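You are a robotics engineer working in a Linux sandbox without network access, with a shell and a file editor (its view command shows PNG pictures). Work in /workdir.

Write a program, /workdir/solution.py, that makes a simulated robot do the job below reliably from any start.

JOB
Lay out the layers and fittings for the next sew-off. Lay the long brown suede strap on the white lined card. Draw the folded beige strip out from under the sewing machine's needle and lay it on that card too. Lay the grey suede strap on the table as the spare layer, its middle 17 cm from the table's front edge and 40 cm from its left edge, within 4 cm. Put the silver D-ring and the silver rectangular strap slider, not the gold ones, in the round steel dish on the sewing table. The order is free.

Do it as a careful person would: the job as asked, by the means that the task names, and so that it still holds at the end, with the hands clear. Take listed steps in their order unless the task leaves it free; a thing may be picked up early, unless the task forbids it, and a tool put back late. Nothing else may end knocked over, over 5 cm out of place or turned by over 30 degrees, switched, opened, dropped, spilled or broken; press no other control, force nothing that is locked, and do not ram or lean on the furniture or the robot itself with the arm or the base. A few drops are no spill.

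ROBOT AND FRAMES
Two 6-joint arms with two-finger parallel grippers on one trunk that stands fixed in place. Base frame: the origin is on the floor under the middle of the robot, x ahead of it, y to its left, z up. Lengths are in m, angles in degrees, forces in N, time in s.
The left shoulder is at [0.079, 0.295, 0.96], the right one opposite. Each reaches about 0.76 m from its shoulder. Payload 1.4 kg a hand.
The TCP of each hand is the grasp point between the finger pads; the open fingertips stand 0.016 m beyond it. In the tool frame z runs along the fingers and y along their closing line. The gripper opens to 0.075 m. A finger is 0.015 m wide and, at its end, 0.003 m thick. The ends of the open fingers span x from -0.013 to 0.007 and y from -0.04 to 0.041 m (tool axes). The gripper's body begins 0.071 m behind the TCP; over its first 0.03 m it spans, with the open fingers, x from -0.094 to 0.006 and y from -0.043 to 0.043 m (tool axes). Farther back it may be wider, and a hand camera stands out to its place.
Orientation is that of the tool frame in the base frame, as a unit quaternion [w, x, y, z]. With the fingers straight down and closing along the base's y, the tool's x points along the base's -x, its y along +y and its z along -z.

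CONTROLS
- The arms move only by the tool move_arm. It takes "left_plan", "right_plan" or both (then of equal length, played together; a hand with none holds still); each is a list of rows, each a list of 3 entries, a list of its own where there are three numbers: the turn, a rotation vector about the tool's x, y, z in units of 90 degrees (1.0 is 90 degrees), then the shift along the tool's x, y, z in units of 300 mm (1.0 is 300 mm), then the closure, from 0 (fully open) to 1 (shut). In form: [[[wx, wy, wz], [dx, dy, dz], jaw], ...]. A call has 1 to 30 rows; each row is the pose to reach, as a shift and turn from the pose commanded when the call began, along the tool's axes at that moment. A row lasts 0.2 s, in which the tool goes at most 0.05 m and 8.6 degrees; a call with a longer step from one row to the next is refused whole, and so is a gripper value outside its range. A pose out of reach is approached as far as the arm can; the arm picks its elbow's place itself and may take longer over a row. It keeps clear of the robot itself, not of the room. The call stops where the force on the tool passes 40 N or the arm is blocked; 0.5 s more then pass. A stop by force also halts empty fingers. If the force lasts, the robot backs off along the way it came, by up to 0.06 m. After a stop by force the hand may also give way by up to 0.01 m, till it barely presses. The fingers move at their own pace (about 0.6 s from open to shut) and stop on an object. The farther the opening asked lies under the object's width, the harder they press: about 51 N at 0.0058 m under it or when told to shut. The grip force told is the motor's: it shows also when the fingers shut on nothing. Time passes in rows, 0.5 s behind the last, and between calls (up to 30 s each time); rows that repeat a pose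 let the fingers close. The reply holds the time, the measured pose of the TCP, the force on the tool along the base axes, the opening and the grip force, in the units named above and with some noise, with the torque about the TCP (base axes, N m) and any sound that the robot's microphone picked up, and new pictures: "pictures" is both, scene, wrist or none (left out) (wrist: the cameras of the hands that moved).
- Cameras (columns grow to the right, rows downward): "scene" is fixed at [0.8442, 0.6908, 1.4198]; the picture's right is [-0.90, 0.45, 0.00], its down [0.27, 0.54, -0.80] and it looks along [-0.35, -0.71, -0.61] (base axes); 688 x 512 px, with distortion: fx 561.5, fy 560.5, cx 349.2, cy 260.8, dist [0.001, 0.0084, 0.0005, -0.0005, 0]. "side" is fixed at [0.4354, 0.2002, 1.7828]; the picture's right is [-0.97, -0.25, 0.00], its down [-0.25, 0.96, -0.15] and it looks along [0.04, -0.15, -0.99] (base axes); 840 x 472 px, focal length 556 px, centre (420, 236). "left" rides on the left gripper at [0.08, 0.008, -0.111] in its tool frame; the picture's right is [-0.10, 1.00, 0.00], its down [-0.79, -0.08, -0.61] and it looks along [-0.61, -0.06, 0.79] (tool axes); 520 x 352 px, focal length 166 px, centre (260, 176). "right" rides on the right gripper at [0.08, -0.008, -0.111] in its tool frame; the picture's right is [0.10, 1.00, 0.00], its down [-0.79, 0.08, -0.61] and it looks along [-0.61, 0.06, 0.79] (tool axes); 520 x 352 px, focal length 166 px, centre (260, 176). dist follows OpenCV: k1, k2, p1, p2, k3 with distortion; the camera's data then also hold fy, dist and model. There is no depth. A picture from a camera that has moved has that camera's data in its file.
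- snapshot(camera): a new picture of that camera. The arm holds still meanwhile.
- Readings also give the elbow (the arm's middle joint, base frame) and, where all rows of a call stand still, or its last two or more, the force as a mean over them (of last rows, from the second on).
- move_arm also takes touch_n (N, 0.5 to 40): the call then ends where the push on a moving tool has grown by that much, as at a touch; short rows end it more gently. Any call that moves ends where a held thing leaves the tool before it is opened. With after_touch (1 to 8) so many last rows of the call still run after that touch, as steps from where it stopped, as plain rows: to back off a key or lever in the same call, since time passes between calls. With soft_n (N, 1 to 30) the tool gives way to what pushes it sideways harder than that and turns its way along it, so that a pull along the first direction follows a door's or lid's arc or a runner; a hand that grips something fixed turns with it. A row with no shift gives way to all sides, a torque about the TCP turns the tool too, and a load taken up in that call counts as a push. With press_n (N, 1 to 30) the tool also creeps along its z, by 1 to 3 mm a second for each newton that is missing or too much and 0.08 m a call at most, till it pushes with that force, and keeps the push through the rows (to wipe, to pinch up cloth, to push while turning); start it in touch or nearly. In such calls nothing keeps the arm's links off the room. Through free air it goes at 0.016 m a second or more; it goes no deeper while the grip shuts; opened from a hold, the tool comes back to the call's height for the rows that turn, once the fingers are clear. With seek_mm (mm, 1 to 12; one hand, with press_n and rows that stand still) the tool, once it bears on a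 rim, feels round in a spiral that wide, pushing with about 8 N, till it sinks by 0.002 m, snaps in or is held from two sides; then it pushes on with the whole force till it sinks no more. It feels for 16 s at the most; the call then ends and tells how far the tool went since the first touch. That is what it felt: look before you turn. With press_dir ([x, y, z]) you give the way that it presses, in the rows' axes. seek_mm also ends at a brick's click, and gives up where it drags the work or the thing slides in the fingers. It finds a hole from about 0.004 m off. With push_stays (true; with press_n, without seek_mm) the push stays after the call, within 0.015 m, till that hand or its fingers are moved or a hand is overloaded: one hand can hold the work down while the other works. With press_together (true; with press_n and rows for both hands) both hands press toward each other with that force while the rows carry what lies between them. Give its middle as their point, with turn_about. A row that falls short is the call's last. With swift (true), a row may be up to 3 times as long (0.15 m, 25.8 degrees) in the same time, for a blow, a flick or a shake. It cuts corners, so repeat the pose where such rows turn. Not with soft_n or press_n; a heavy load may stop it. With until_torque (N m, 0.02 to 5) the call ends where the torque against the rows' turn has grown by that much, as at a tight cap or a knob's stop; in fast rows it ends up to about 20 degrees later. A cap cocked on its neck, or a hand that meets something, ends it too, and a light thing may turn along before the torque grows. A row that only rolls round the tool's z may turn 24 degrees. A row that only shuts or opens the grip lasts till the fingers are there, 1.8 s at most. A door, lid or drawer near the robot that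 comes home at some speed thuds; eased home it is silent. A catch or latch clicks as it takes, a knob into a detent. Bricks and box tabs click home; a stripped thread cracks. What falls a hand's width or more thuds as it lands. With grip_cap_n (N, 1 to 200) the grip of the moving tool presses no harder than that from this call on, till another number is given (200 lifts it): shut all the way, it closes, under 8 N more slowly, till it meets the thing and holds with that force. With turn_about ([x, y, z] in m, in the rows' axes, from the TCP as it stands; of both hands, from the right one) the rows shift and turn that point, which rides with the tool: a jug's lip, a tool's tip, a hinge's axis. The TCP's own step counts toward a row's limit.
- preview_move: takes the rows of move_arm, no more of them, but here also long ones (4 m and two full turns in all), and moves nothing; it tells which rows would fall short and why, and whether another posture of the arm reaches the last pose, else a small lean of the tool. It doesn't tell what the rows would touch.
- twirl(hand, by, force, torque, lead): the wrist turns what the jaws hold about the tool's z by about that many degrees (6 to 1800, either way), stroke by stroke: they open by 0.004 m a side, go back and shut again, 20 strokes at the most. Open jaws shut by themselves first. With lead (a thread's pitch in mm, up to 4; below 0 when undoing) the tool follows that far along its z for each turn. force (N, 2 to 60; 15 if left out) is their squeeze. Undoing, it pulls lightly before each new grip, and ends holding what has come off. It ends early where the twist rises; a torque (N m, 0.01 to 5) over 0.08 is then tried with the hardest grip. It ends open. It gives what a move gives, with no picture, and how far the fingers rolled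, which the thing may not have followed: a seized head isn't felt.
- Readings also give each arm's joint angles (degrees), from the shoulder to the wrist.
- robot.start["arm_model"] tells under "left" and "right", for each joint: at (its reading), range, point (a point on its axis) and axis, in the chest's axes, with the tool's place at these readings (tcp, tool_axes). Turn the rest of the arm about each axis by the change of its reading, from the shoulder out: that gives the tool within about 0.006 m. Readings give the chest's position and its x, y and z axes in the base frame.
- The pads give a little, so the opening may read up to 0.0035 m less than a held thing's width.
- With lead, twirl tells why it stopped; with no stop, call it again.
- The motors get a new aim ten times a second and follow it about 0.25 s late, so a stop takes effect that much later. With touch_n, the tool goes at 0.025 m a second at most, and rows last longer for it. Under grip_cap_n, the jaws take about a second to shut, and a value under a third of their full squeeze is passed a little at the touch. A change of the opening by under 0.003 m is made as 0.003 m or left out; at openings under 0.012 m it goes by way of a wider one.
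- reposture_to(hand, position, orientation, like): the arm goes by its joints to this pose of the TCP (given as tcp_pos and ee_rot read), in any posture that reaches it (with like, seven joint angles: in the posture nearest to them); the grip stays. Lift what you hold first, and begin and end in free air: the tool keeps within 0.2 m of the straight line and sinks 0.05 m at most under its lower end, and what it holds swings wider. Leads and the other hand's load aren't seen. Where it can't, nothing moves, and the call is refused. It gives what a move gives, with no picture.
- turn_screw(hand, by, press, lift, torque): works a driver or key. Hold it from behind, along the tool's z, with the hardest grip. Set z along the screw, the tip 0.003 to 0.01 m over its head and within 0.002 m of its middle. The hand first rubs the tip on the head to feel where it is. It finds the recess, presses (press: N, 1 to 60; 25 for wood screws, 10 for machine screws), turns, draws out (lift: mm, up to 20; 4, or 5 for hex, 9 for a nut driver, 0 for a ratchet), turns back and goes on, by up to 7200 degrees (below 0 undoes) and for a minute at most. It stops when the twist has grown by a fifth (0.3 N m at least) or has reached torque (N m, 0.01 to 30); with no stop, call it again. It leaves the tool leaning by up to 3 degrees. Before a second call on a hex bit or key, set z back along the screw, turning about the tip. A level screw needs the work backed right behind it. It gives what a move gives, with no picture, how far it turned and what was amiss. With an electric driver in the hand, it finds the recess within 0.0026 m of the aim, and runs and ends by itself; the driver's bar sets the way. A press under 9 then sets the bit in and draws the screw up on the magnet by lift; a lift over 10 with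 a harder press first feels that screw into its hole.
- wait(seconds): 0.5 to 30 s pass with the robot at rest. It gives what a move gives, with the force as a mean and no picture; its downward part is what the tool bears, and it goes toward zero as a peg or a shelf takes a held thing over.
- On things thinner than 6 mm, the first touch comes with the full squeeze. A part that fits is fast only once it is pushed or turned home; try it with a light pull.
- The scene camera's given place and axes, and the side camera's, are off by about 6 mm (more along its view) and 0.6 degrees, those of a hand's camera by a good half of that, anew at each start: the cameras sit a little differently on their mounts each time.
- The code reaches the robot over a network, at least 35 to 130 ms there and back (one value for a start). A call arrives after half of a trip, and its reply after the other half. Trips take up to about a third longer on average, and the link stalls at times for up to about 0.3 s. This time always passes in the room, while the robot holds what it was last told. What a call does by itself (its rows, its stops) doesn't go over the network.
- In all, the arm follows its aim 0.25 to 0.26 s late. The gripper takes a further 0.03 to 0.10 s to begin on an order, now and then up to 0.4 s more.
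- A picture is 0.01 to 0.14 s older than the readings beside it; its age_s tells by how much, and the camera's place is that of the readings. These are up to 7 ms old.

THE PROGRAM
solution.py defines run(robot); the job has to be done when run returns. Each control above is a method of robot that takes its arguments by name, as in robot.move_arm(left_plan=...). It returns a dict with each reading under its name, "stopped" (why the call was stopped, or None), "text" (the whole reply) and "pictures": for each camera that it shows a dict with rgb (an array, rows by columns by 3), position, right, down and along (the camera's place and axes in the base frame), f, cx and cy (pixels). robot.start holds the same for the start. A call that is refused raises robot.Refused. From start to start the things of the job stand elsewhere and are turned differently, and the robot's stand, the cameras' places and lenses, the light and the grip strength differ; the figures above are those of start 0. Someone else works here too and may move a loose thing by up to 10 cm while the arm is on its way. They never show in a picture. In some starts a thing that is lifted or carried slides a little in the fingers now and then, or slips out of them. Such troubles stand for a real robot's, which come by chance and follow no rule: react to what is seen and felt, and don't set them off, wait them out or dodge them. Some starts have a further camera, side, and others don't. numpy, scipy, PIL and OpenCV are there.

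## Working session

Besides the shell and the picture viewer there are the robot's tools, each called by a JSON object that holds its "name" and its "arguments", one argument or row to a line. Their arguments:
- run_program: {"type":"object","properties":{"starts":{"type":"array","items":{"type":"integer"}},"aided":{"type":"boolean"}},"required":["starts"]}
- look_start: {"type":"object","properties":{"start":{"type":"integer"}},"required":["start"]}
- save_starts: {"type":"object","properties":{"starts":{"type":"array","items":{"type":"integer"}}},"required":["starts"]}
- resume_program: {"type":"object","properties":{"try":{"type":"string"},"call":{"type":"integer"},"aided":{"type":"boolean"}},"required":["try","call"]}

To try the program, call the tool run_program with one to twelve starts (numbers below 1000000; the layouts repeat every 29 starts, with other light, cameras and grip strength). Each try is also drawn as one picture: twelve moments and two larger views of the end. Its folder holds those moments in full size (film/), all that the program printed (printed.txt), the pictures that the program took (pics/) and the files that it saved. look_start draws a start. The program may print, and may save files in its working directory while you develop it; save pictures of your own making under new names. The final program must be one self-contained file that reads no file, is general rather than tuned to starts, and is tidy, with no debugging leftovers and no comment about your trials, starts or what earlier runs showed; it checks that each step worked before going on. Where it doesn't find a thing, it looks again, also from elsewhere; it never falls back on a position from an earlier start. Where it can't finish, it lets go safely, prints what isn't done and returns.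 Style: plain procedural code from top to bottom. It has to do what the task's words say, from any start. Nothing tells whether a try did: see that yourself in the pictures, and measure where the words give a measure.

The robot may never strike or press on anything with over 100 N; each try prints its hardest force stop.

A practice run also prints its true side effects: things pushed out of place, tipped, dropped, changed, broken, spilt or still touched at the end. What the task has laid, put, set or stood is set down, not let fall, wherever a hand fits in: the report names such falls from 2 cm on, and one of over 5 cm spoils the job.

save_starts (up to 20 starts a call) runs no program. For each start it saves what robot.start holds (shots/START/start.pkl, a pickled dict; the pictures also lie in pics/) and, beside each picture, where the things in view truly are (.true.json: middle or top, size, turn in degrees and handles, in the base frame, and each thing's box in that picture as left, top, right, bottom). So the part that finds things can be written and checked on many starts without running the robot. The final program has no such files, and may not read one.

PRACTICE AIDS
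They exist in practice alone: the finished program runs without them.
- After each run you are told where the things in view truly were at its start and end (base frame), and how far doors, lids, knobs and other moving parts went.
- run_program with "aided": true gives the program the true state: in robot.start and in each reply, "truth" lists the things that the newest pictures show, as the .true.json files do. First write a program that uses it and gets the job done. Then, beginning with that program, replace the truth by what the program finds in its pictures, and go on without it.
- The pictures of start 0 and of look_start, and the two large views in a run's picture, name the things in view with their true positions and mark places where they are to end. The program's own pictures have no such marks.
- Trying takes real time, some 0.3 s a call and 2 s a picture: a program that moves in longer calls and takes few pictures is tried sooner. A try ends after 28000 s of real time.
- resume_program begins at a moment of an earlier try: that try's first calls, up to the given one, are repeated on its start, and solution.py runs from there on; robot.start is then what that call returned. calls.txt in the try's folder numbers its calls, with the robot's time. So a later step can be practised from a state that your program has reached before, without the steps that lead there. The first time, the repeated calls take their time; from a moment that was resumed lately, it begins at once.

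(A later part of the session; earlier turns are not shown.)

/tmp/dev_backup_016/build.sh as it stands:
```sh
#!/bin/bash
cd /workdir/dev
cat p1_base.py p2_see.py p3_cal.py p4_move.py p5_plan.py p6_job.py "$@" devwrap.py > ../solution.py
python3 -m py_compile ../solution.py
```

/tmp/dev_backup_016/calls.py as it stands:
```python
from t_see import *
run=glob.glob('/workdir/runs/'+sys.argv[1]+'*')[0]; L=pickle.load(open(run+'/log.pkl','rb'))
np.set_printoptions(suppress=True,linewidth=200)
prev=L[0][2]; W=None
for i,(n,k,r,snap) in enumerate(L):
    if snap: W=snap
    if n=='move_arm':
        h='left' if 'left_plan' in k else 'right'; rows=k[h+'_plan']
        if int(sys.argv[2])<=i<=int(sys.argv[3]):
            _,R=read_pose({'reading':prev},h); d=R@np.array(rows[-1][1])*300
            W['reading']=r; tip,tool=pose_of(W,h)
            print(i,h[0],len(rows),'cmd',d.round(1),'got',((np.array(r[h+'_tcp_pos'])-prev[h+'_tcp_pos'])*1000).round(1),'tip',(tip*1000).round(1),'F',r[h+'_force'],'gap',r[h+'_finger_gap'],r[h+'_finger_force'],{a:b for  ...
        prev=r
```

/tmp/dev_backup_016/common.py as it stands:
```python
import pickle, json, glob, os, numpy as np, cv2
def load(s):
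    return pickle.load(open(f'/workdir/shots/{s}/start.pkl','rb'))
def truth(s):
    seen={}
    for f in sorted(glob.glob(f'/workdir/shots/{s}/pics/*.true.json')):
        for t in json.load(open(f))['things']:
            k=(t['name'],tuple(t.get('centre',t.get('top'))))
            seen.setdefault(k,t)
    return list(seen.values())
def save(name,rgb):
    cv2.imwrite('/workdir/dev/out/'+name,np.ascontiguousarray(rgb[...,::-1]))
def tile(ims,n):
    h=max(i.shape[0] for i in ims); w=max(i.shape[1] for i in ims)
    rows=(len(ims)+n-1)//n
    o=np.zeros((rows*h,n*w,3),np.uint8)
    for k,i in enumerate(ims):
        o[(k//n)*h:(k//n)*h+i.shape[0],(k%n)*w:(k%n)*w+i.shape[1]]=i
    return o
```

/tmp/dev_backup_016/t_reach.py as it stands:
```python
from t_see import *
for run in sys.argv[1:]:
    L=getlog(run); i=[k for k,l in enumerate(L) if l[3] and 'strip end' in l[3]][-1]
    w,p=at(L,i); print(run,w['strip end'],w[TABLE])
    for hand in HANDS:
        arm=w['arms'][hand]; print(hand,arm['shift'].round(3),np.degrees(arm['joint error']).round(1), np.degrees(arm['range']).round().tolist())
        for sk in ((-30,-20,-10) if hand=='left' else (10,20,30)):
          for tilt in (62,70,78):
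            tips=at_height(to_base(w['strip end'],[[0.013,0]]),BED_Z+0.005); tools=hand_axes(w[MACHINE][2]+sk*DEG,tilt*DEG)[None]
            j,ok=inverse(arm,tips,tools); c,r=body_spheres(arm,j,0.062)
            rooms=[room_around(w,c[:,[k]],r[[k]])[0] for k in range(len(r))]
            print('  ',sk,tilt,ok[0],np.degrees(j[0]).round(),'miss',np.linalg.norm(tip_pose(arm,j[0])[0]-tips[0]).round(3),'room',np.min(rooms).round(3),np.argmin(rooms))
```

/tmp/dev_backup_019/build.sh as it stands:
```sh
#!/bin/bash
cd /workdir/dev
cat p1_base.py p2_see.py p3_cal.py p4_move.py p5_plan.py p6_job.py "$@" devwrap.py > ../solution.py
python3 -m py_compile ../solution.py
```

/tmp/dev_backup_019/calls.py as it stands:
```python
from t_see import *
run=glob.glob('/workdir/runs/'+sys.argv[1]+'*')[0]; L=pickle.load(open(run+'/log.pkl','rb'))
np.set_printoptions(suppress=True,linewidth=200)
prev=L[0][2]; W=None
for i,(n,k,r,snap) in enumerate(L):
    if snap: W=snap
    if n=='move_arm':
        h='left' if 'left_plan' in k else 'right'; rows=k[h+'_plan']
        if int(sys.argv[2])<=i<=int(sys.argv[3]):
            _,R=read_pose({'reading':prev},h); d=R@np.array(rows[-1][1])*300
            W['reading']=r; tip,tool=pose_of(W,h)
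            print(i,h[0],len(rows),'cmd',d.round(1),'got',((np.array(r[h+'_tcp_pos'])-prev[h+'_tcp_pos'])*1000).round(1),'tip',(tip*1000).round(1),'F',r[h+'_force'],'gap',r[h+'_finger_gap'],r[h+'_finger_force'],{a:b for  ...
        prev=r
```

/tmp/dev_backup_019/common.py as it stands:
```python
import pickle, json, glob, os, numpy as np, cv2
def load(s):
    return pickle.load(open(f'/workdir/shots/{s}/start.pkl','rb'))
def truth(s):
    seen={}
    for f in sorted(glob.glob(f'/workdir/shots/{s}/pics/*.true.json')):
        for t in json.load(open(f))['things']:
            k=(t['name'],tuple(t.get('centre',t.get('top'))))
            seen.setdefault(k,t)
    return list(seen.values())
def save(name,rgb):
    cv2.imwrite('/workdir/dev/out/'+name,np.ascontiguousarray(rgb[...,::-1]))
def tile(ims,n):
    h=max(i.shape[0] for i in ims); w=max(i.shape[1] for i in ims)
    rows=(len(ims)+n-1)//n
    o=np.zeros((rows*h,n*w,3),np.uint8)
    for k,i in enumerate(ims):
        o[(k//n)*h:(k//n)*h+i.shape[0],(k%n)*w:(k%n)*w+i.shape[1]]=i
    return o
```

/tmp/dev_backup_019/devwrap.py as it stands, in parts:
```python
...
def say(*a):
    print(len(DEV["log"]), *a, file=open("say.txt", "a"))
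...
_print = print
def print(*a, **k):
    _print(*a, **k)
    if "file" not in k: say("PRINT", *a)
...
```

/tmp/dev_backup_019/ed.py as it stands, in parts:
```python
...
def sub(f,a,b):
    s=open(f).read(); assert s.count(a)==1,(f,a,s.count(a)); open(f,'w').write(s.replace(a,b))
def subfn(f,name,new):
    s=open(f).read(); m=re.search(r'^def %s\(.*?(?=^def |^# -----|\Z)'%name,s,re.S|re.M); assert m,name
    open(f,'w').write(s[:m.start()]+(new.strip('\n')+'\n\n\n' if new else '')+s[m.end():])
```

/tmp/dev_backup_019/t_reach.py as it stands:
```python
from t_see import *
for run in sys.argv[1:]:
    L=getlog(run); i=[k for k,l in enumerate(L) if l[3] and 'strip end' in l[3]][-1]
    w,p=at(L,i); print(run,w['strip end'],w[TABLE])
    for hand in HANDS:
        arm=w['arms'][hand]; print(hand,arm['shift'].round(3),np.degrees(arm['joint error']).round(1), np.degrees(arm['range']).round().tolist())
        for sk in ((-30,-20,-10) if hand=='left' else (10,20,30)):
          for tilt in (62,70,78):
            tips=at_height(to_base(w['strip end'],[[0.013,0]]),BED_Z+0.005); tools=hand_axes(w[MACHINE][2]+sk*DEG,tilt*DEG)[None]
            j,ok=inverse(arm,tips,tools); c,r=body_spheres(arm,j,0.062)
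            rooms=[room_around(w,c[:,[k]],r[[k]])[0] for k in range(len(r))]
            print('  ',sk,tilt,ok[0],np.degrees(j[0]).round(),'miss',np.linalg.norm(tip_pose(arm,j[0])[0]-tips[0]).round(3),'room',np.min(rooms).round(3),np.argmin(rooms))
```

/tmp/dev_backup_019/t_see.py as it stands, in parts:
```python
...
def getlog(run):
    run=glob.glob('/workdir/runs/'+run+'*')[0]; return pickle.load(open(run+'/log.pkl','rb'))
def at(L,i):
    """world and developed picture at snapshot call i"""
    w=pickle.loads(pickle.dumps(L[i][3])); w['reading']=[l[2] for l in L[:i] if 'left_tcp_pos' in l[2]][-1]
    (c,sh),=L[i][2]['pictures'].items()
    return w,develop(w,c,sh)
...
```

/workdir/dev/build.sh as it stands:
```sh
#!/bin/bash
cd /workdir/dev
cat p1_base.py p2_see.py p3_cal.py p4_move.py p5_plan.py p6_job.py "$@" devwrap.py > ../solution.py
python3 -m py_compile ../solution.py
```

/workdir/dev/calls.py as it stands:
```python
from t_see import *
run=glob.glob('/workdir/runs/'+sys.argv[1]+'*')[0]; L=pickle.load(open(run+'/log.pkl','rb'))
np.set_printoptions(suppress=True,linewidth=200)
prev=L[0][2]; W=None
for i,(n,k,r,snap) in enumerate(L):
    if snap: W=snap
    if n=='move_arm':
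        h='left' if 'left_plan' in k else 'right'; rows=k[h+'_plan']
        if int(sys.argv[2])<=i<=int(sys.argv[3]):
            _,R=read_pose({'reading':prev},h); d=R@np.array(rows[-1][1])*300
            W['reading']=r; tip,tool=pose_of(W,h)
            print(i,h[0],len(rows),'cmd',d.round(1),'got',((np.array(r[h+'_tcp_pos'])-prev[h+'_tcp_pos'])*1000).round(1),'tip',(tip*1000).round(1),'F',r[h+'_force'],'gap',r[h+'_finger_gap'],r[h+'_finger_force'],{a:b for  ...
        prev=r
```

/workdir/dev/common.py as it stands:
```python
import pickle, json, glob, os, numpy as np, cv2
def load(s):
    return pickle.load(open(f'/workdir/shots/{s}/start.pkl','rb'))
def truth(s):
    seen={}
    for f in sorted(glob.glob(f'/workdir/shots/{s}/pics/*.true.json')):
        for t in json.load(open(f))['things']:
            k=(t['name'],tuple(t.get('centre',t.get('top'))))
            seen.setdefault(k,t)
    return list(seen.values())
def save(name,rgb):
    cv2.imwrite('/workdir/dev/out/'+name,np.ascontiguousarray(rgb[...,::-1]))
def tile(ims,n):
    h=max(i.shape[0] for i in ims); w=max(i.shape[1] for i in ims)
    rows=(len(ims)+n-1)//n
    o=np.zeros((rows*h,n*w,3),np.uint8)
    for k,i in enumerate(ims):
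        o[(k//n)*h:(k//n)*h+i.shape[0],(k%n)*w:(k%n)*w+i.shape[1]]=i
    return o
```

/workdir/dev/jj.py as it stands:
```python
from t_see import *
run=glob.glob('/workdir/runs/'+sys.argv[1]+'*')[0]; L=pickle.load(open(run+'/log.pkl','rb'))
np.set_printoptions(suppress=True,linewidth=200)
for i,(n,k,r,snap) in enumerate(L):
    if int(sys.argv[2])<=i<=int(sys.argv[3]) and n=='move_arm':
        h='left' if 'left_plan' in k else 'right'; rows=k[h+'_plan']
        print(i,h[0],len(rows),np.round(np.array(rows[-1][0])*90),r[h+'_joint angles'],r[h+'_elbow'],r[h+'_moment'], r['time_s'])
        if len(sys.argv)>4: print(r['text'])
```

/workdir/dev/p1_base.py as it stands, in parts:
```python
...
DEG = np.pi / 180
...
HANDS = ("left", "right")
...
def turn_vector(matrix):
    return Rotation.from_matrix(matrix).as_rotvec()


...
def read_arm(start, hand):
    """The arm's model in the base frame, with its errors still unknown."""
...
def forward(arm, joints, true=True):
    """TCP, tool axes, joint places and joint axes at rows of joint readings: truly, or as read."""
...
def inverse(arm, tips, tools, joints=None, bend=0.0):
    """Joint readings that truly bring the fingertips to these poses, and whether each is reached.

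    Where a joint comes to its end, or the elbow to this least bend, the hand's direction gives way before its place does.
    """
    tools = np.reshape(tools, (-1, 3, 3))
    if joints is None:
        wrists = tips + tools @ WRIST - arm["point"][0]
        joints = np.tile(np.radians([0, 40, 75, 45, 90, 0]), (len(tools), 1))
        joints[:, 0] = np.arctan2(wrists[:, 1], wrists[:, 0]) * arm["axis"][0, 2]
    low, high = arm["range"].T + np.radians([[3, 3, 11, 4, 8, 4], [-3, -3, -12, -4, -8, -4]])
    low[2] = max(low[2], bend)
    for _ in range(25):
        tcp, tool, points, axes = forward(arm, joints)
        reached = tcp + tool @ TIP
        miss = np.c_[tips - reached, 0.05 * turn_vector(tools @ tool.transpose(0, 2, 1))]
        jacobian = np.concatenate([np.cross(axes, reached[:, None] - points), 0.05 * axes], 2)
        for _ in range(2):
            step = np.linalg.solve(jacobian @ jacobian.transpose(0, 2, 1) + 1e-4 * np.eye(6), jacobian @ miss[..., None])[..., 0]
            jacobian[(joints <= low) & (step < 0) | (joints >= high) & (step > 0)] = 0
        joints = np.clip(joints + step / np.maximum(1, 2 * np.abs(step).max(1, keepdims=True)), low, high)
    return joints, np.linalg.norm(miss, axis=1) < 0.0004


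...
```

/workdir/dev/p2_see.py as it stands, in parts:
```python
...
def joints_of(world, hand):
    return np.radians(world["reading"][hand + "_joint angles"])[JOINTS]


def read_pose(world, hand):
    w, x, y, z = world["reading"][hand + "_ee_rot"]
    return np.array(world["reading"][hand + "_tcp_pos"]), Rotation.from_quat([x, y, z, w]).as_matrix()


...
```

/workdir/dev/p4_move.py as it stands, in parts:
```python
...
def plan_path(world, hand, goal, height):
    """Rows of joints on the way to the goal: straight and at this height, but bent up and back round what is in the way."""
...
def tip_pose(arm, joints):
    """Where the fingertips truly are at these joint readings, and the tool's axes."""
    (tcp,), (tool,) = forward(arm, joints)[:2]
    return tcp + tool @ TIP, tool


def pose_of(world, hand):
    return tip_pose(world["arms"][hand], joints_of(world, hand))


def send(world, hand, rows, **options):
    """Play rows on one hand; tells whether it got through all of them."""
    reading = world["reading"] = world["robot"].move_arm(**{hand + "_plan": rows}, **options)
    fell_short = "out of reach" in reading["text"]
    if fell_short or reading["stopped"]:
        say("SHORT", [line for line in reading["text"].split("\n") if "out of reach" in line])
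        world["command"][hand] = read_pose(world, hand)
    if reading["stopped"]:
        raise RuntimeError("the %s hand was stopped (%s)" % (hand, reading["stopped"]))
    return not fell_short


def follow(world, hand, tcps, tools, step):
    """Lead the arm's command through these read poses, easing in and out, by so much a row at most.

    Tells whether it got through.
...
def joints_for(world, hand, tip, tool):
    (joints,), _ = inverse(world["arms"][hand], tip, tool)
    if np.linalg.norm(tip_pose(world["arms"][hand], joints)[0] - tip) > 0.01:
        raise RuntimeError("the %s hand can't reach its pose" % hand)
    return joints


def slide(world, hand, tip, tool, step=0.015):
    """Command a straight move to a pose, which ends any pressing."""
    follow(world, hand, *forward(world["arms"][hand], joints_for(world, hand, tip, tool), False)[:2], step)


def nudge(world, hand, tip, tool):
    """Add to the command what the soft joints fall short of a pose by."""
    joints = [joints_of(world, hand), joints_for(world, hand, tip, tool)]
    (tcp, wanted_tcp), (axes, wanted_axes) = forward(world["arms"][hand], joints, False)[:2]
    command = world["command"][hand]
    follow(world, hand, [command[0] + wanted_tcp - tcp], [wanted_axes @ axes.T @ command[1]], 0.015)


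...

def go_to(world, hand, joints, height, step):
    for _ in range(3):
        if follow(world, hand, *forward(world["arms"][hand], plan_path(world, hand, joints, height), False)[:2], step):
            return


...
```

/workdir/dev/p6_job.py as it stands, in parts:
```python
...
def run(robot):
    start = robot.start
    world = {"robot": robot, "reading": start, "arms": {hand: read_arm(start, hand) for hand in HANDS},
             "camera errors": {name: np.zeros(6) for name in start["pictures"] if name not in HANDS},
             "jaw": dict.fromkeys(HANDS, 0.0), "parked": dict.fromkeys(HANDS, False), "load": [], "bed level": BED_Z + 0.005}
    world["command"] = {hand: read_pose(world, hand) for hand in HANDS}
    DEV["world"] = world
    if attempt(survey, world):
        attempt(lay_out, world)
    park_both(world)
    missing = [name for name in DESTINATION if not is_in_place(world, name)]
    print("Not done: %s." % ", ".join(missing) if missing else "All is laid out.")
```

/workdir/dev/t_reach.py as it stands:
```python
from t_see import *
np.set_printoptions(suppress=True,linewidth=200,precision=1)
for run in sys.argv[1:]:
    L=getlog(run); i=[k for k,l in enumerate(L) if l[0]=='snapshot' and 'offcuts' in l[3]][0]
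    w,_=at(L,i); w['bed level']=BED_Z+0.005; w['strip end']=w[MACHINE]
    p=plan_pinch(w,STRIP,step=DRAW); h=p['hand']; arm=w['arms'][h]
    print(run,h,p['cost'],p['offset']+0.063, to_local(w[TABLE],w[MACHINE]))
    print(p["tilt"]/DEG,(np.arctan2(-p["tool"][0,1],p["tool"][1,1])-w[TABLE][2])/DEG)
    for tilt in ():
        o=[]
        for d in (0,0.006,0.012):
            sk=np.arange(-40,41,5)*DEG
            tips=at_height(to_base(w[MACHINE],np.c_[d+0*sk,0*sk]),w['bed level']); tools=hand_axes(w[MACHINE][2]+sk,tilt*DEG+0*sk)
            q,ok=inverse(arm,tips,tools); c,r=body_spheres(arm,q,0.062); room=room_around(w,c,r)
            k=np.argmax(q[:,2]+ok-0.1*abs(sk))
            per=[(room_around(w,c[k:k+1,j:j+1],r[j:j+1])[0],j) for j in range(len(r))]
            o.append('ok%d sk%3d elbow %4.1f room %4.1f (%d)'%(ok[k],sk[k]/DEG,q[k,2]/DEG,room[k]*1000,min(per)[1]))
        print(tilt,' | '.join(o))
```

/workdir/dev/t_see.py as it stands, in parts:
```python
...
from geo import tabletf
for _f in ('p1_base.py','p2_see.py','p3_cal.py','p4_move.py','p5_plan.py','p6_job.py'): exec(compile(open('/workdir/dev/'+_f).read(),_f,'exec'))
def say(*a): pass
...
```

View /workdir/runs/025_start204/film.png

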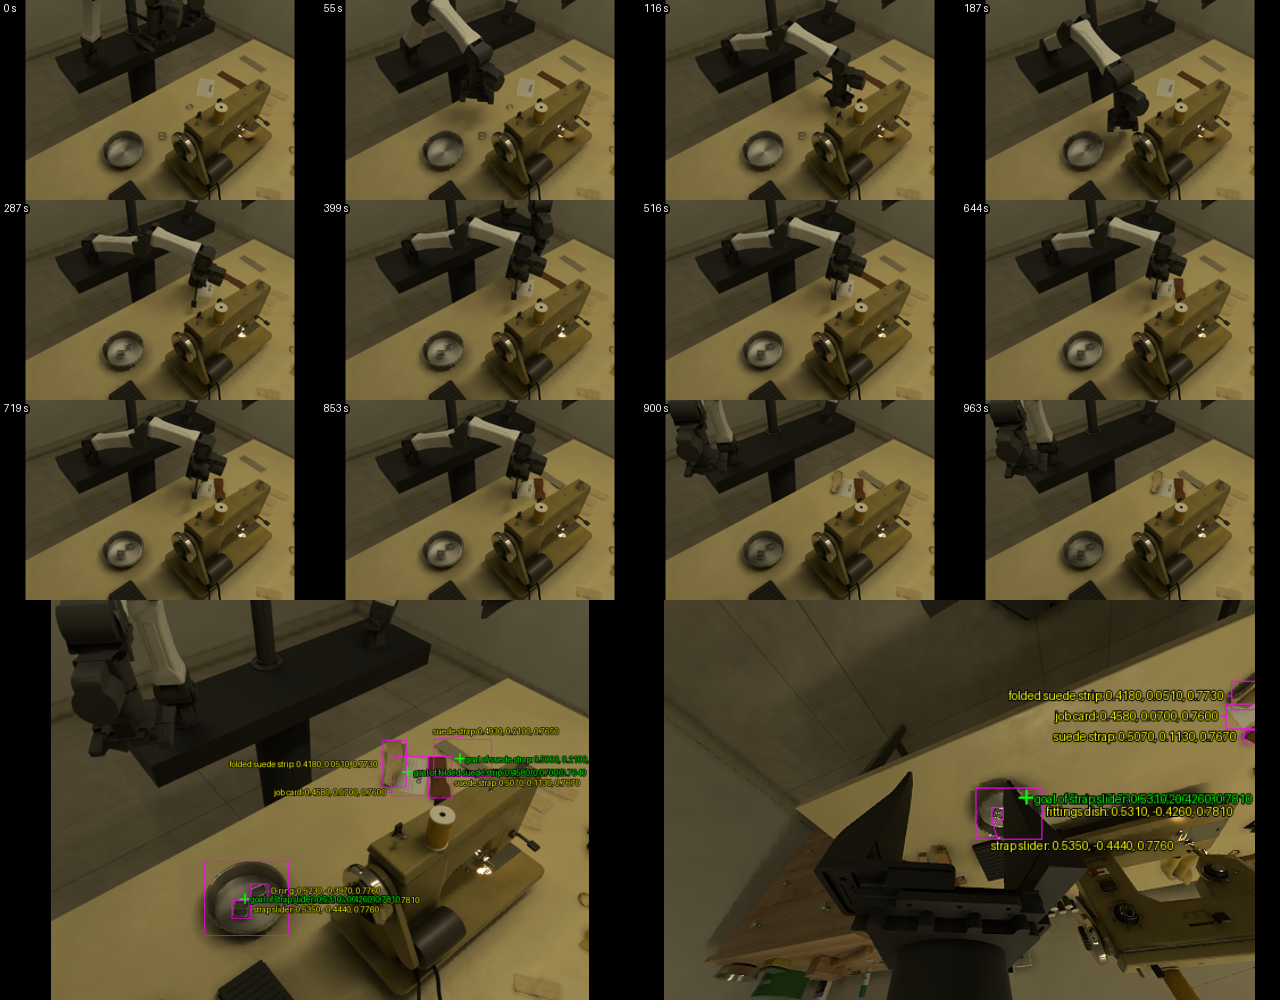

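```bash
cd /workdir/dev; python3 calls.py 025_start204 150 182 | cut -c1-150; python3 jj.py 025_start204 156 182 | cut -c1-90; python3 - <<'EOF'
import pickle
L=pickle.load(open('/workdir/runs/025_start204/log.pkl','rb'))
for i in (164,178,179,180,181):
    print(i,[l for l in L[i][2]['text'].split('\n') if 'reach' in l or 'allow' in l])
print(L[157][3]['arms']['right']['joint error']*57.3 if L[157][3] else [l[3] for l in L if l[3]][-1]['arms']['right']['joint error']*57.3)
EOF
```

```text
150 r 6 cmd [ 0.3 -1.5 -7.6] got [3.6 1.1 9.3] tip [632.2 -45.4 846.5] F [-11.3, -6.7, -0.6] gap 0.0618 0.1 {} 
151 r 3 cmd [ 19.8  -0.5 -10.3] got [ 17.8   0.3 -13. ] tip [650.2 -45.4 832.7] F [-13.9, -7.7, -0.5] gap 0.0618 0.0 {} 
152 r 1 cmd [ 2.4 -1.3 -4.9] got [4.4 0.1 1.1] tip [654.6 -45.  833.5] F [-0.1, -0.1, 0.6] gap 0.0618 0.0 {} 
153 r 1 cmd [-1.6 -1.5 -5.1] got [-0.9 -2.3 -7. ] tip [652.7 -46.9 826.3] F [-9.9, -5.9, 0.1] gap 0.0618 0.0 {} 
154 r 1 cmd [ 0.1  0.5 -5. ] got [ 1.4  0.8 -7.1] tip [654.1 -46.1 819.3] F [12.2, 7.4, -0.1] gap 0.0618 0.1 {} 
155 r 1 cmd [-1.3 -0.2 -5.1] got [ -6.8  -2.7 -21.6] tip [645.9 -50.2 797.7] F [10.3, 5.5, -0.8] gap 0.0618 0.1 {} 
156 r 2 cmd [0. 0. 0.] got [ 4.7  2.7 15.8] tip [651.8 -47.2 813.2] F [3.1, 2.1, 0.3] gap 0.0051 51.0 {'grip_cap_n': 200} 
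157 r 6 cmd [-19.3   2.9  30.4] got [-19.2  -0.1  18.6] tip [632.4 -47.5 833.1] F [7.3, 4.0, 0.1] gap 0.0048 50.7 {} 
158 r 11 cmd [-63.8   1.6   5.4] got [-66.    0.8   4. ] tip [565.  -48.4 838.6] F [5.9, 2.5, -1.4] gap 0.0048 50.8 {} 
160 r 28 cmd [-92.9  68.3 -65.1] got [-77.5  78.7 -56.5] tip [476.8  46.4 790.1] F [-9.7, -4.2, -1.3] gap 0.0048 51.2 {} 
161 r 2 cmd [-12.   -7.   -0.9] got [ 5.2  2.6 -2. ] tip [481.9  50.  787.6] F [-5.6, -0.6, -1.1] gap 0.0048 50.8 {} 
162 r 3 cmd [-17.2 -10.3  -0.6] got [-5.8 -2.6  3.6] tip [476.   47.1 791.9] F [-17.1, -5.5, -2.9] gap 0.0048 50.5 {} 
163 r 2 cmd [-10.8  -7.1  -4.4] got [-16.6 -10.5 -21.6] tip [458.3  35.3 771.4] F [-7.2, 0.3, -4.8] gap 0.0048 51.3 {} 
164 r 3 cmd [ 1.5  1.4 20.8] got [ 5.1  3.9 10.1] tip [463.7  39.7 781.4] F [0.6, 3.0, -5.2] gap 0.0048 50.8 {} 
167 r 1 cmd [ 0.6 -0.3 -5. ] got [-2.3 -1.8 -3.7] tip [460.9  37.9 778.1] F [0.4, 2.4, -5.1] gap 0.0048 51.2 {} 
168 r 1 cmd [ 3.3  1.3 -4.8] got [-6.6 -3.9 -4.4] tip [453.5  33.3 773.6] F [9.0, 6.9, -5.2] gap 0.0048 51.9 {} 
169 r 2 cmd [10.2  5.6 -4.9] got [6.3 2.3 5.9] tip [460.6  36.  779.2] F [-15.5, -6.4, -1.8] gap 0.0048 51.1 {} 
170 r 1 cmd [ 3.3  3.  -5.1] got [ 1.3  1.4 -3.1] tip [461.8  37.8 776. ] F [-10.4, -3.8, -1.6] gap 0.0048 50.5 {} 
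171 r 1 cmd [ 2.1  1.3 -5.1] got [ -7.9  -3.4 -10.7] tip [452.9  33.9 766.1] F [-7.6, -2.8, -1.1] gap 0.0048 51.2 {} 
172 r 2 cmd [10.5  4.6 -5.7] got [ 2.4 -0.2 -0.6] tip [455.2  33.6 764.8] F [-13.0, -6.1, 0.0] gap 0.0048 51.3 {} 
173 r 2 cmd [ 8.1  4.9 -6. ] got [ 1.2  0.8 -2.8] tip [456.9  34.1 762.6] F [8.2, 4.4, 2.5] gap 0.0048 51.0 {} 
174 r 2 cmd [ 6.2  4.5 -6.1] got [-0.5  0.5 -3.4] tip [455.6  35.  758.5] F [10.5, 4.6, 4.5] gap 0.0048 51.0 {} 
175 r 2 cmd [ 7.3  3.5 -6.4] got [6.3 4.4 2.4] tip [462.6  39.4 761. ] F [-9.2, -5.6, 5.2] gap 0.0048 51.1 {} 
176 r 8 cmd [-48.8 -27.   41.7] got [-27.1 -16.   10.4] tip [434.5  23.2 773.4] F [11.5, 5.6, -3.6] gap 0.0048 50.5 {} 
177 r 2 cmd [0. 0. 0.] got [1.9 0.5 2.5] tip [436.7  23.5 775.6] F [-5.2, -1.6, -3.1] gap 0.0456 0.0 {'grip_cap_n': 200} 
178 r 5 cmd [-23.  -14.4  32.3] got [-1.1 -1.3 10.2] tip [435.8  22.3 785.3] F [8.5, 5.8, -3.5] gap 0.0456 0.1 {} 
179 r 17 cmd [ -71.7 -240.1  102.3] got [0.4 1.  8.6] tip [436.8  23.9 794.8] F [10.2, 7.1, -3.6] gap 0.0456 0.0 {} 
180 r 16 cmd [ -72.6 -242.5   99.5] got [-2.1 -0.8 10.5] tip [435.5  22.8 804.8] F [-3.6, -0.1, -3.4] gap 0.0456 0.1 {} 
181 r 16 cmd [ -72.2 -244.8   95. ] got [-2.6 -1.4  6.5] tip [432.7  21.9 811.7] F [-11.5, -3.7, -4.6] gap 0.0456 0.0 {} 
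156 r 2 [0 0 0] [27.3, 65.0, 0.0, 43.6, 30.2, 108.1, 28.2] [0.2899, -0.1811, 1.072] [0.02,
157 r 6 [-0. -0. -0.] [28.2, 59.3, 0.0, 49.5, 31.5, 108.5, 28.6] [0.2781, -0.1829, 1.095] 
158 r 11 [-0.  0.  0.] [31.9, 43.7, 0.0, 76.9, 21.1, 110.7, 31.9] [0.2321, -0.193, 1.1509]
160 r 28 [-82.   9. -99.] [32.2, 72.4, 0.0, 30.5, 73.6, 52.0, -90.0] [0.2899, -0.1551, 1.0
161 r 2 [-3. -1.  1.] [32.0, 73.7, 0.0, 28.7, 73.4, 51.3, -91.7] [0.292, -0.1549, 1.0339] 
162 r 3 [-4. -0.  3.] [32.0, 72.5, 0.0, 30.2, 74.3, 51.1, -91.8] [0.2899, -0.156, 1.0391] 
163 r 2 [-3. -0.  3.] [31.9, 73.8, 0.0, 32.5, 75.8, 51.0, -91.3] [0.2918, -0.1549, 1.034] 
164 r 3 [ 1.  0. -1.] [32.0, 72.9, 0.0, 31.9, 75.5, 51.0, -91.3] [0.291, -0.1561, 1.037] [
167 r 1 [-0.  0.  0.] [32.0, 73.1, 0.0, 32.3, 75.7, 51.0, -91.3] [0.291, -0.156, 1.037] [0
168 r 1 [ 0.  0. -0.] [32.0, 73.0, 0.0, 33.7, 76.3, 51.0, -91.2] [0.291, -0.156, 1.037] [0
169 r 2 [ 2.  0. -2.] [31.9, 72.4, 0.0, 33.4, 75.4, 51.2, -91.4] [0.2911, -0.1559, 1.0401]
170 r 1 [ 0.  0. -0.] [32.0, 73.1, 0.0, 32.7, 75.1, 51.2, -91.4] [0.2911, -0.1558, 1.0372]
171 r 1 [ 0.  0. -0.] [32.2, 73.8, 0.0, 33.7, 75.6, 51.3, -91.3] [0.2919, -0.154, 1.0329] 
172 r 2 [ 2.  0. -2.] [32.1, 73.9, 0.0, 33.7, 75.1, 51.5, -91.2] [0.2919, -0.1549, 1.033] 
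173 r 2 [ 2. -0. -1.] [31.9, 73.9, 0.0, 34.3, 74.1, 51.1, -91.2] [0.2919, -0.1549, 1.033] 
174 r 2 [ 1.  0. -1.] [32.0, 74.6, 0.0, 33.9, 74.1, 50.9, -91.4] [0.293, -0.1549, 1.03] [-
175 r 2 [ 2.  0. -1.] [31.9, 74.7, 0.0, 33.1, 73.0, 50.6, -91.4] [0.293, -0.1549, 1.03] [-
176 r 8 [-10.  -1.   8.] [32.0, 71.1, 0.0, 38.3, 77.8, 50.5, -91.3] [0.2889, -0.1571, 1.04
177 r 2 [0 0 0] [32.0, 70.7, 0.0, 38.4, 77.5, 50.8, -91.3] [0.288, -0.157, 1.0471] [0.47, 
178 r 5 [-5. -1.  4.] [31.9, 69.3, 0.0, 39.0, 78.3, 50.7, -91.3] [0.287, -0.159, 1.0539] [
179 r 17 [28.  7. 70.] [32.0, 68.0, 0.0, 39.3, 78.5, 50.7, -91.2] [0.2849, -0.1601, 1.059]
180 r 16 [28.  8. 71.] [32.0, 66.2, 0.0, 40.5, 78.8, 50.8, -91.0] [0.2819, -0.161, 1.0659]
181 r 16 [28.  8. 72.] [32.1, 64.9, 0.0, 41.5, 79.1, 50.8, -90.3] [0.2798, -0.1621, 1.0719
164 ['right hand out of reach, approached as far as the arm can: row 2 (row 2: joint 4 at its end (1 is at the shoulder); short by 0.012 m and 1.0 degrees)', "right joints allow a turn about the tool's z of: [0.0, -20.0]"]
178 ['right hand out of reach, approached as far as the arm can: row 3 (row 3: joint 4 at its end (1 is at the shoulder); short by 0.005 m and 1.0 degrees)', "right joints allow a turn about the tool's z of: [0.0, -20.0]"]
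179 ['right hand out of reach, approached as far as the arm can: row 2 (row 2: joint 4 at its end (1 is at the shoulder); short by 0.007 m and 0.0 degrees)', "right joints allow a turn about the tool's z of: [0.0, -20.0]"]
180 ['right hand out of reach, approached as far as the arm can: row 2 (row 2: joint 4 at its end (1 is at the shoulder); short by 0.008 m and 0.0 degrees)', "right joints allow a turn about the tool's z of: [0.0, -20.0]"]
181 ['right hand out of reach, approached as far as the arm can: row 2 (row 2: joint 4 at its end (1 is at the shoulder); short by 0.011 m and 0.0 degrees)', "right joints allow a turn about the tool's z of: [0.0, -20.0]"]
[-0.01769258  1.355577    2.17762853  0.87615349 -0.99416498 -6.35250158]
```

```bash
cd /workdir/runs; grep -c SHORT 01[1-9]*/say.txt 02*/say.txt | grep -v ":0"; grep -H "SHORT \['" 01[1-9]*/say.txt 02*/say.txt | grep -v start204 | sed 's/out of reach, approached as far as the arm can//' | cut -c1-170 | head -40; cd ../dev; python3 - <<'EOF'
from t_see import *
for run in ('025_start204','025_start207'):
    L=getlog(run); A={h:read_arm(L[0][2],h) for h in HANDS}; E=[]
    for l in L:
        if 'left_tcp_pos' in l[2]:
            for h in HANDS:
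                w={'reading':l[2]}; p,R=read_pose(w,h); (q,),(T,)=forward(A[h],joints_of(w,h),False)[:2]
                E.append([np.linalg.norm(p-q)*1000,np.linalg.norm(turn_vector(R@T.T))/DEG])
    print(np.percentile(E,[50,90,100],0))
EOF
```

```text
015_start104/say.txt:1
023_start183/say.txt:1
023_start198/say.txt:10
025_start204/say.txt:275
[[0.43437287 0.08718112]
 [0.67315158 0.15093724]
 [1.20764615 0.22916683]]
[[0.37665218 0.08312951]
 [0.65929578 0.1439046 ]
 [1.41201344 0.22574113]]
```

```bash
cd /workdir/dev; cat > x7.py <<'EOF'


def run(robot):
    r = robot.start
    def show(r):
        _print(r["time_s"], r["right_tcp_pos"], r["right_joint angles"], r["right_finger_gap"], r["stopped"], [l for l in r["text"].split("\n") if "reach" in l or "postur" in l])
    show(r)
    p = np.array(r["right_tcp_pos"]) + [0, 0, 0.01]; q = r["right_ee_rot"]; like = r["right_joint angles"]
    for k in range(2):
        try:
            r = robot.reposture_to(hand="right", position=p.tolist(), orientation=q, like=like)
            show(r)
        except robot.Refused as e:
            _print("refused", e)
    w, x, y, z = q
    R = Rotation.from_quat([x, y, z, w]).as_matrix()
    for dz in (0.04, -0.04):
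        r = robot.move_arm(right_plan=[[[0, 0, 0], (np.array([0, 0, dz * f]) @ R / 0.3).tolist(), 1.0] for f in (0.2, 0.5, 0.8, 1)])
        show(r)
EOF
./build.sh x7.py
```

```text
(no output)
```

{"name": "resume_program", "arguments": {
  "try": "025_start204",
  "call": 164
}}

```text
start 204: the program ran to its end; ended at 279 s after 4 calls; force stops 1, the hardest at 40 N; side effects: suede loop is still touched; picture: runs/026_start204/film.png
truly, at the start (base frame, m): suede strap middle [0.5, 0.21, 0.761], its own corners [[0.424, 0.227, 0.763], [0.427, 0.182, 0.761], [0.576, 0.193, 0.761], [0.573, 0.238, 0.763]], 100% lying open; job card middle [0.461, 0.071, 0.76], turned -52.0 degrees; folded suede strip middle [0.752, -0.05, 0.83], its own corners [[0.807, -0.031, 0.859], [0.807, -0.069, 0.859], [0.805, -0.069, 0.861], [0.805, -0.032, 0.861]], 45% lying open; suede strap middle [0.481, 0.399, 0.761], its own corners [[0.408, 0.427, 0.763], [0.404, 0.382, 0.761], [0.553, 0.37, 0.761], [0.557, 0.415, 0.763]], 100% lying open; sewing table front top [0.46, -0.15, 0.76], turned -90.0 degrees; D-ring middle [0.507, -0.076, 0.762], turned -89.0 degrees; fittings dish middle [0.531, -0.426, 0.781], turned -161.0 degrees; strap slider middle [0.556, -0.268, 0.762], turned -37.0 degrees; zigzag slider middle [0.701, -0.15, 1.001], slid to 0.0 (shut 0.0, open 0.036); stitch length dial middle [0.702, -0.272, 0.972], turned to 200.0 degrees (shut 0.0, open 250.0); thread tension dial middle [0.71, -0.088, 0.926], turned to -0.0 degrees (shut 0.0, open 240.0); reverse button middle [0.705, -0.272, 0.917], slid to -0.0 (shut 0.0, open 0.007); drop feed knob middle [0.693, -0.255, 0.832], turned to 0.0 degrees (shut 0.0, open 90.0); power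 switch middle [0.705, -0.282, 0.882], slid to 0.02 (shut 0.0, open 0.02); bobbin winder latch middle [0.729, -0.274, 1.051], slid to 0.0 (shut 0.0, open 0.008)
truly, at the end (base frame, m): suede strap middle [0.5, 0.21, 0.761], its own corners [[0.424, 0.227, 0.763], [0.427, 0.182, 0.761], [0.576, 0.193, 0.761], [0.573, 0.238, 0.763]], 100% lying open; job card middle [0.462, 0.071, 0.76], turned -52.0 degrees; folded suede strip middle [0.466, 0.078, 0.803], its own corners [[0.417, 0.094, 0.84], [0.441, 0.123, 0.839], [0.448, 0.121, 0.848], [0.421, 0.095, 0.845]], 29% lying open; suede strap middle [0.481, 0.399, 0.761], its own corners [[0.408, 0.427, 0.763], [0.404, 0.382, 0.761], [0.553, 0.37, 0.761], [0.557, 0.415, 0.763]], 100% lying open; sewing table front top [0.46, -0.15, 0.76], turned -90.0 degrees; D-ring middle [0.523, -0.397, 0.776], turned -100.0 degrees; fittings dish middle [0.531, -0.426, 0.781], turned -161.0 degrees; strap slider middle [0.535, -0.444, 0.776], turned -40.0 degrees; doubled suede offcut middle [0.689, 0.149, 0.762], its own corners [[0.735, 0.198, 0.761], [0.754, 0.161, 0.761], [0.749, 0.155, 0.762], [0.73, 0.193, 0.762]], 55% lying open; doubled suede offcut middle [0.673, 0.225, 0.762], its own corners [[0.729, 0.252, 0.761], [0.733, 0.208, 0.761], [0.724, 0.209, 0.762], [0.719, 0.253, 0.762]], 55% lying open; slide plate middle [0.749, -0.005, 0.821], slid to 0.0 (shut 0.0, open 0.05); feed dog middle [0.751, -0.05, 0.819], slid to -0.002 (shut -0.004, open 0.004); thread tension dial middle [0.71, -0.088, 0.926], turned to 0.0 degrees (shut 0.0, open 240.0); needle bar middle [0.75, -0.052, 0.884], slid to -0.0 (shut -0.024, open 0.01); presser foot middle [0.759, -0.048, 0.863], slid to 0.0117 (shut 0.0, open 0.012); doubled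 suede offcut middle [0.678, 0.295, 0.762], its own corners [[0.74, 0.332, 0.761], [0.75, 0.293, 0.761], [0.739, 0.287, 0.762], [0.731, 0.326, 0.762]], 56% lying open
truly, parts that move: zigzag slider slides from 0 (shut) to 36 (open) mm: 0 at the start, 0 to 0 on the way, 0 at the end; stitch length dial turns from 0 (shut) to 250 (open) degrees: 200 at the start, 200 to 200 on the way, 200 at the end; thread tension dial turns from 0 (shut) to 240 (open) degrees: -0 at the start, -0 to -0 on the way, 0 at the end; reverse button slides from 0 (shut) to 7 (open) mm: -0 at the start, -0 to -0 on the way, -0 at the end; drop feed knob turns from 0 (shut) to 90 (open) degrees: 0 at the start, 0 to 0 on the way, 0 at the end; power switch slides from 0 (shut) to 20 (open) mm: 20 at the start, 20 to 20 on the way, 20 at the end; bobbin winder latch slides from 0 (shut) to 8 (open) mm: 0 at the start, 0 to 0 on the way, 0 at the end; leather clip jaw turns from 0 (shut) to 28 (open) degrees: -0 at the start, -0 to -0 on the way, -0 at the end
275.0 [0.4672, 0.0375, 0.8019] [32.0, 72.9, 0.0, 31.9, 75.5, 51.0, -91.3] 0.0048 None ['right hand out of reach, approached as far as the arm can: row 2 (row 2: joint 4 at its end (1 is at the shoulder); short by 0.012 m and 1.0 degrees)']
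275.8 [0.4756, 0.0429, 0.8097] [32.0, 72.4, 0.0, 31.1, 74.0, 51.1, -90.7] 0.0048 None []
276.5 [0.4757, 0.0428, 0.8096] [32.0, 72.5, 0.0, 31.1, 74.1, 51.1, -90.7] 0.0048 None []
277.8 [0.4901, 0.0516, 0.8027] [31.8, 74.5, 0.0, 29.1, 70.4, 50.4, -90.1] 0.0048 stopped in row 4 (right hand): the force on the tool passed its limit at 40 N (the readings are from after the stop); the commanded pose is now the measured one []
279.1 [0.5016, 0.059, 0.7967] [31.9, 75.3, 0.0, 29.1, 66.4, 50.6, -90.0] 0.0048 None []
```

```bash
cd /workdir/dev; python3 - <<'EOF'
from ed import *
subfn('p4_move.py','send','''def send(world, hand, rows, **options):
    """Play rows on one hand; tells whether it got through all of them. If not, its command becomes the pose it has."""
    robot = world["robot"]
    reading = world["reading"] = robot.move_arm(**{hand + "_plan": rows}, **options)
    if not reading["stopped"] and "out of reach" not in reading["text"]:
        return True
    say("SHORT", [line for line in reading["text"].split("\\n") if "out of reach" in line])
    world["command"][hand] = joints_of(world, hand)
    if reading["stopped"]:
        raise RuntimeError("the %s hand was stopped (%s)" % (hand, reading["stopped"]))
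    world["reading"] = robot.reposture_to(hand=hand, position=reading[hand + "_tcp_pos"], orientation=reading[hand + "_ee_rot"],
                                          like=reading[hand + "_joint angles"])
    return False
''')
subfn('p4_move.py','follow','''def follow(world, hand, path, step):
    """Lead the arm's command through rows of joint readings, easing in and out; tells whether it got through.

    A row goes one step at most, and less where the elbow is nearly straight.
    """
    path = np.vstack([world["command"][hand], path])
    tcps, tools = forward(world["arms"][hand], path, False)[:2]
    turns = np.linalg.norm(turn_vector(tools[1:] @ tools[:-1].transpose(0, 2, 1)), axis=1)
    bends = np.abs(np.diff(np.log(np.maximum(path[:, 2] / DEG - 10, 5))))
    lengths = np.max([np.linalg.norm(np.diff(tcps, axis=0), axis=1) / step, turns / min(8 * DEG, 6 * step), bends / 0.12], 0)
    progress = np.append(0, np.cumsum(lengths + 1e-6))
    stops = np.linspace(0, progress[-1], int(np.ceil(progress[-1] / 19)) + 1)
    for first, last in zip(stops, stops[1:]):
        phases = np.linspace(0, np.pi, int(np.ceil((last - first) * np.pi / 2)) + 1)
        marks = np.minimum(first + (last - first) * (1 - np.cos(phases)) / 2, last)
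        places = np.transpose([np.interp(marks, progress, column) for column in tcps.T])
        axes = Slerp(progress, Rotation.from_matrix(tools))(marks).as_matrix()
        spins, shifts = turn_vector(axes[0].T @ axes[1:]) / (90 * DEG), (places[1:] - places[0]) @ axes[0] / 0.3
        if not send(world, hand, [[spin, shift, world["jaw"][hand]] for spin, shift in zip(spins.tolist(), shifts.tolist())]):
            return False
    world["command"][hand] = path[-1]
    return True
''')
subfn('p4_move.py','slide','''def slide(world, hand, tip, tool, step=0.015):
    """Command a straight move to a pose, which ends any pressing."""
    follow(world, hand, joints_for(world, hand, tip, tool), step)
''')
subfn('p4_move.py','nudge','''def nudge(world, hand, tip, tool):
    """Add to the command what the soft joints fall short of a pose by, as far as their ranges allow."""
    arm, command = world["arms"][hand], world["command"][hand]
    (now, axes), (aim, aim_axes) = pose_of(world, hand), tip_pose(arm, command)
    follow(world, hand, inverse(arm, aim + tip - now, tool @ axes.T @ aim_axes, command[None])[0], 0.015)
''')
subfn('p4_move.py','go_to','''def go_to(world, hand, joints, height, step):
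    if not any(follow(world, hand, plan_path(world, hand, joints, height), step) for _ in range(3)):
        raise RuntimeError("the %s arm doesn't get through" % hand)
''')
sub('p1_base.py','[[3, 3, 11, 4, 8, 4]','[[3, 3, 16, 4, 8, 4]')
sub('p6_job.py','world["command"] = {hand: read_pose(world, hand) for hand in HANDS}','world["command"] = {hand: joints_of(world, hand) for hand in HANDS}')
EOF
cat ed.py; grep -n "read_pose\|\"command\"" p*.py
```

```text
import re
def sub(f,a,b):
    s=open(f).read(); assert s.count(a)==1,(f,a,s.count(a)); open(f,'w').write(s.replace(a,b))
def subfn(f,name,new):
    s=open(f).read(); m=re.search(r'^def %s\(.*?(?=^def |^# -----|\Z)'%name,s,re.S|re.M); assert m,name
    open(f,'w').write(s[:m.start()]+(new.strip('\n')+'\n\n\n' if new else '')+s[m.end():])
p2_see.py:22:        tcp, tool = read_pose(world, name)
p2_see.py:43:def read_pose(world, hand):
p4_move.py:91:    world["command"][hand] = joints_of(world, hand)
p4_move.py:104:    path = np.vstack([world["command"][hand], path])
p4_move.py:119:    world["command"][hand] = path[-1]
p4_move.py:137:    arm, command = world["arms"][hand], world["command"][hand]
p6_job.py:380:    world["command"] = {hand: joints_of(world, hand) for hand in HANDS}
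```

```bash
cd /workdir/dev; python3 t_reach.py 023_start187 023_start178 019_start158 009_start33 016_start120 025_start207 023_start191 2>&1 | grep -v Warn | paste - - ; python3 - <<'EOF'
from t_see import *
np.set_printoptions(suppress=True,linewidth=200,precision=1)
L=getlog('025_start204'); w,_=at(L,159); arm=w['arms']['right']
for q in ([32,72,36,80,51,-91],[20,78,22,5,100,20]):
    q=np.radians(q); tip,tool=tip_pose(arm,q)
    for d in ([0,0,.02],[-.03,-.02,0],[.02,.01,0],[.02,.01,.03]):
        (j,),ok=inverse(arm,tip+d,tool,q[None]); t,T=tip_pose(arm,j)
        print(d,j/DEG,ok,(t-tip-d)*1000,turn_vector(T@tool.T)/DEG)
EOF
```

```text
023_start187 right 5.105837120466072 0.008 [ 0.4 -0.7]	70.0 20.0
023_start178 left 3.894328089939046 0.005999999999999998 [ 0.4 -0.7]	67.99999999999999 -14.999999999999998
019_start158 right 3.409595860057345 0.008 [ 0.4 -0.7]	67.99999999999999 14.999999999999998
009_start33 left 3.2086265579458098 0.010000000000000002 [ 0.4 -0.7]	67.99999999999999 -15.000000000000002
016_start120 left 2.880536744199627 0.011999999999999997 [ 0.4 -0.7]	67.99999999999999 -14.999999999999998
025_start207 left 2.9438279254796025 0.010000000000000002 [ 0.4 -0.7]	67.99999999999999 -14.999999999999995
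023_start191 right 2.8602603926220387 0.010000000000000002 [ 0.4 -0.7]	66.0 4.999999999999999
[0, 0, 0.02] [ 32.   70.8  33.8  83.4  51.  -91. ] [ True] [-0. -0. -0.] [ 0. -0. -0.]
[-0.03, -0.02, 0] [ 31.9  59.4  61.1  67.6  51.  -91.2] [ True] [0. 0. 0.] [-0.  0.  0.]
[0.02, 0.01, 0] [ 31.8  78.6  22.1  84.   51.  -89.4] [False] [-0.3 -0.1 -0.1] [ 1.  -2.  -1.4]
[0.02, 0.01, 0.03] [ 31.8  73.2  26.1  84.   51.  -88.6] [False] [-0.4 -0.2 -0.1] [ 1.4 -2.8 -2. ]
[0, 0, 0.02] [ 20.   77.9  18.    8.8 100.   20. ] [ True] [-0.1 -0.  -0. ] [ 0.1 -0.3  0. ]
[-0.03, -0.02, 0] [ 19.1  61.4  55.2 -11.7  99.2  19.7] [ True] [-0. -0. -0.] [-0.  0. -0.]
[0.02, 0.01, 0] [19.9 83.6 18.  -4.5 98.8 19.4] [False] [-3.2 -1.2 -0.1] [ 2.5 -7.5  1.2]
[0.02, 0.01, 0.03] [19.9 80.7 18.  -2.5 98.8 19.4] [False] [-3.3 -1.2 -0.3] [ 2.7 -8.3  1.3]
```

```bash
cd /workdir/dev; ./build.sh; mkdir -p /tmp/dev_backup_026; cp p*.py /tmp/dev_backup_026
```

```text
(no output)
```

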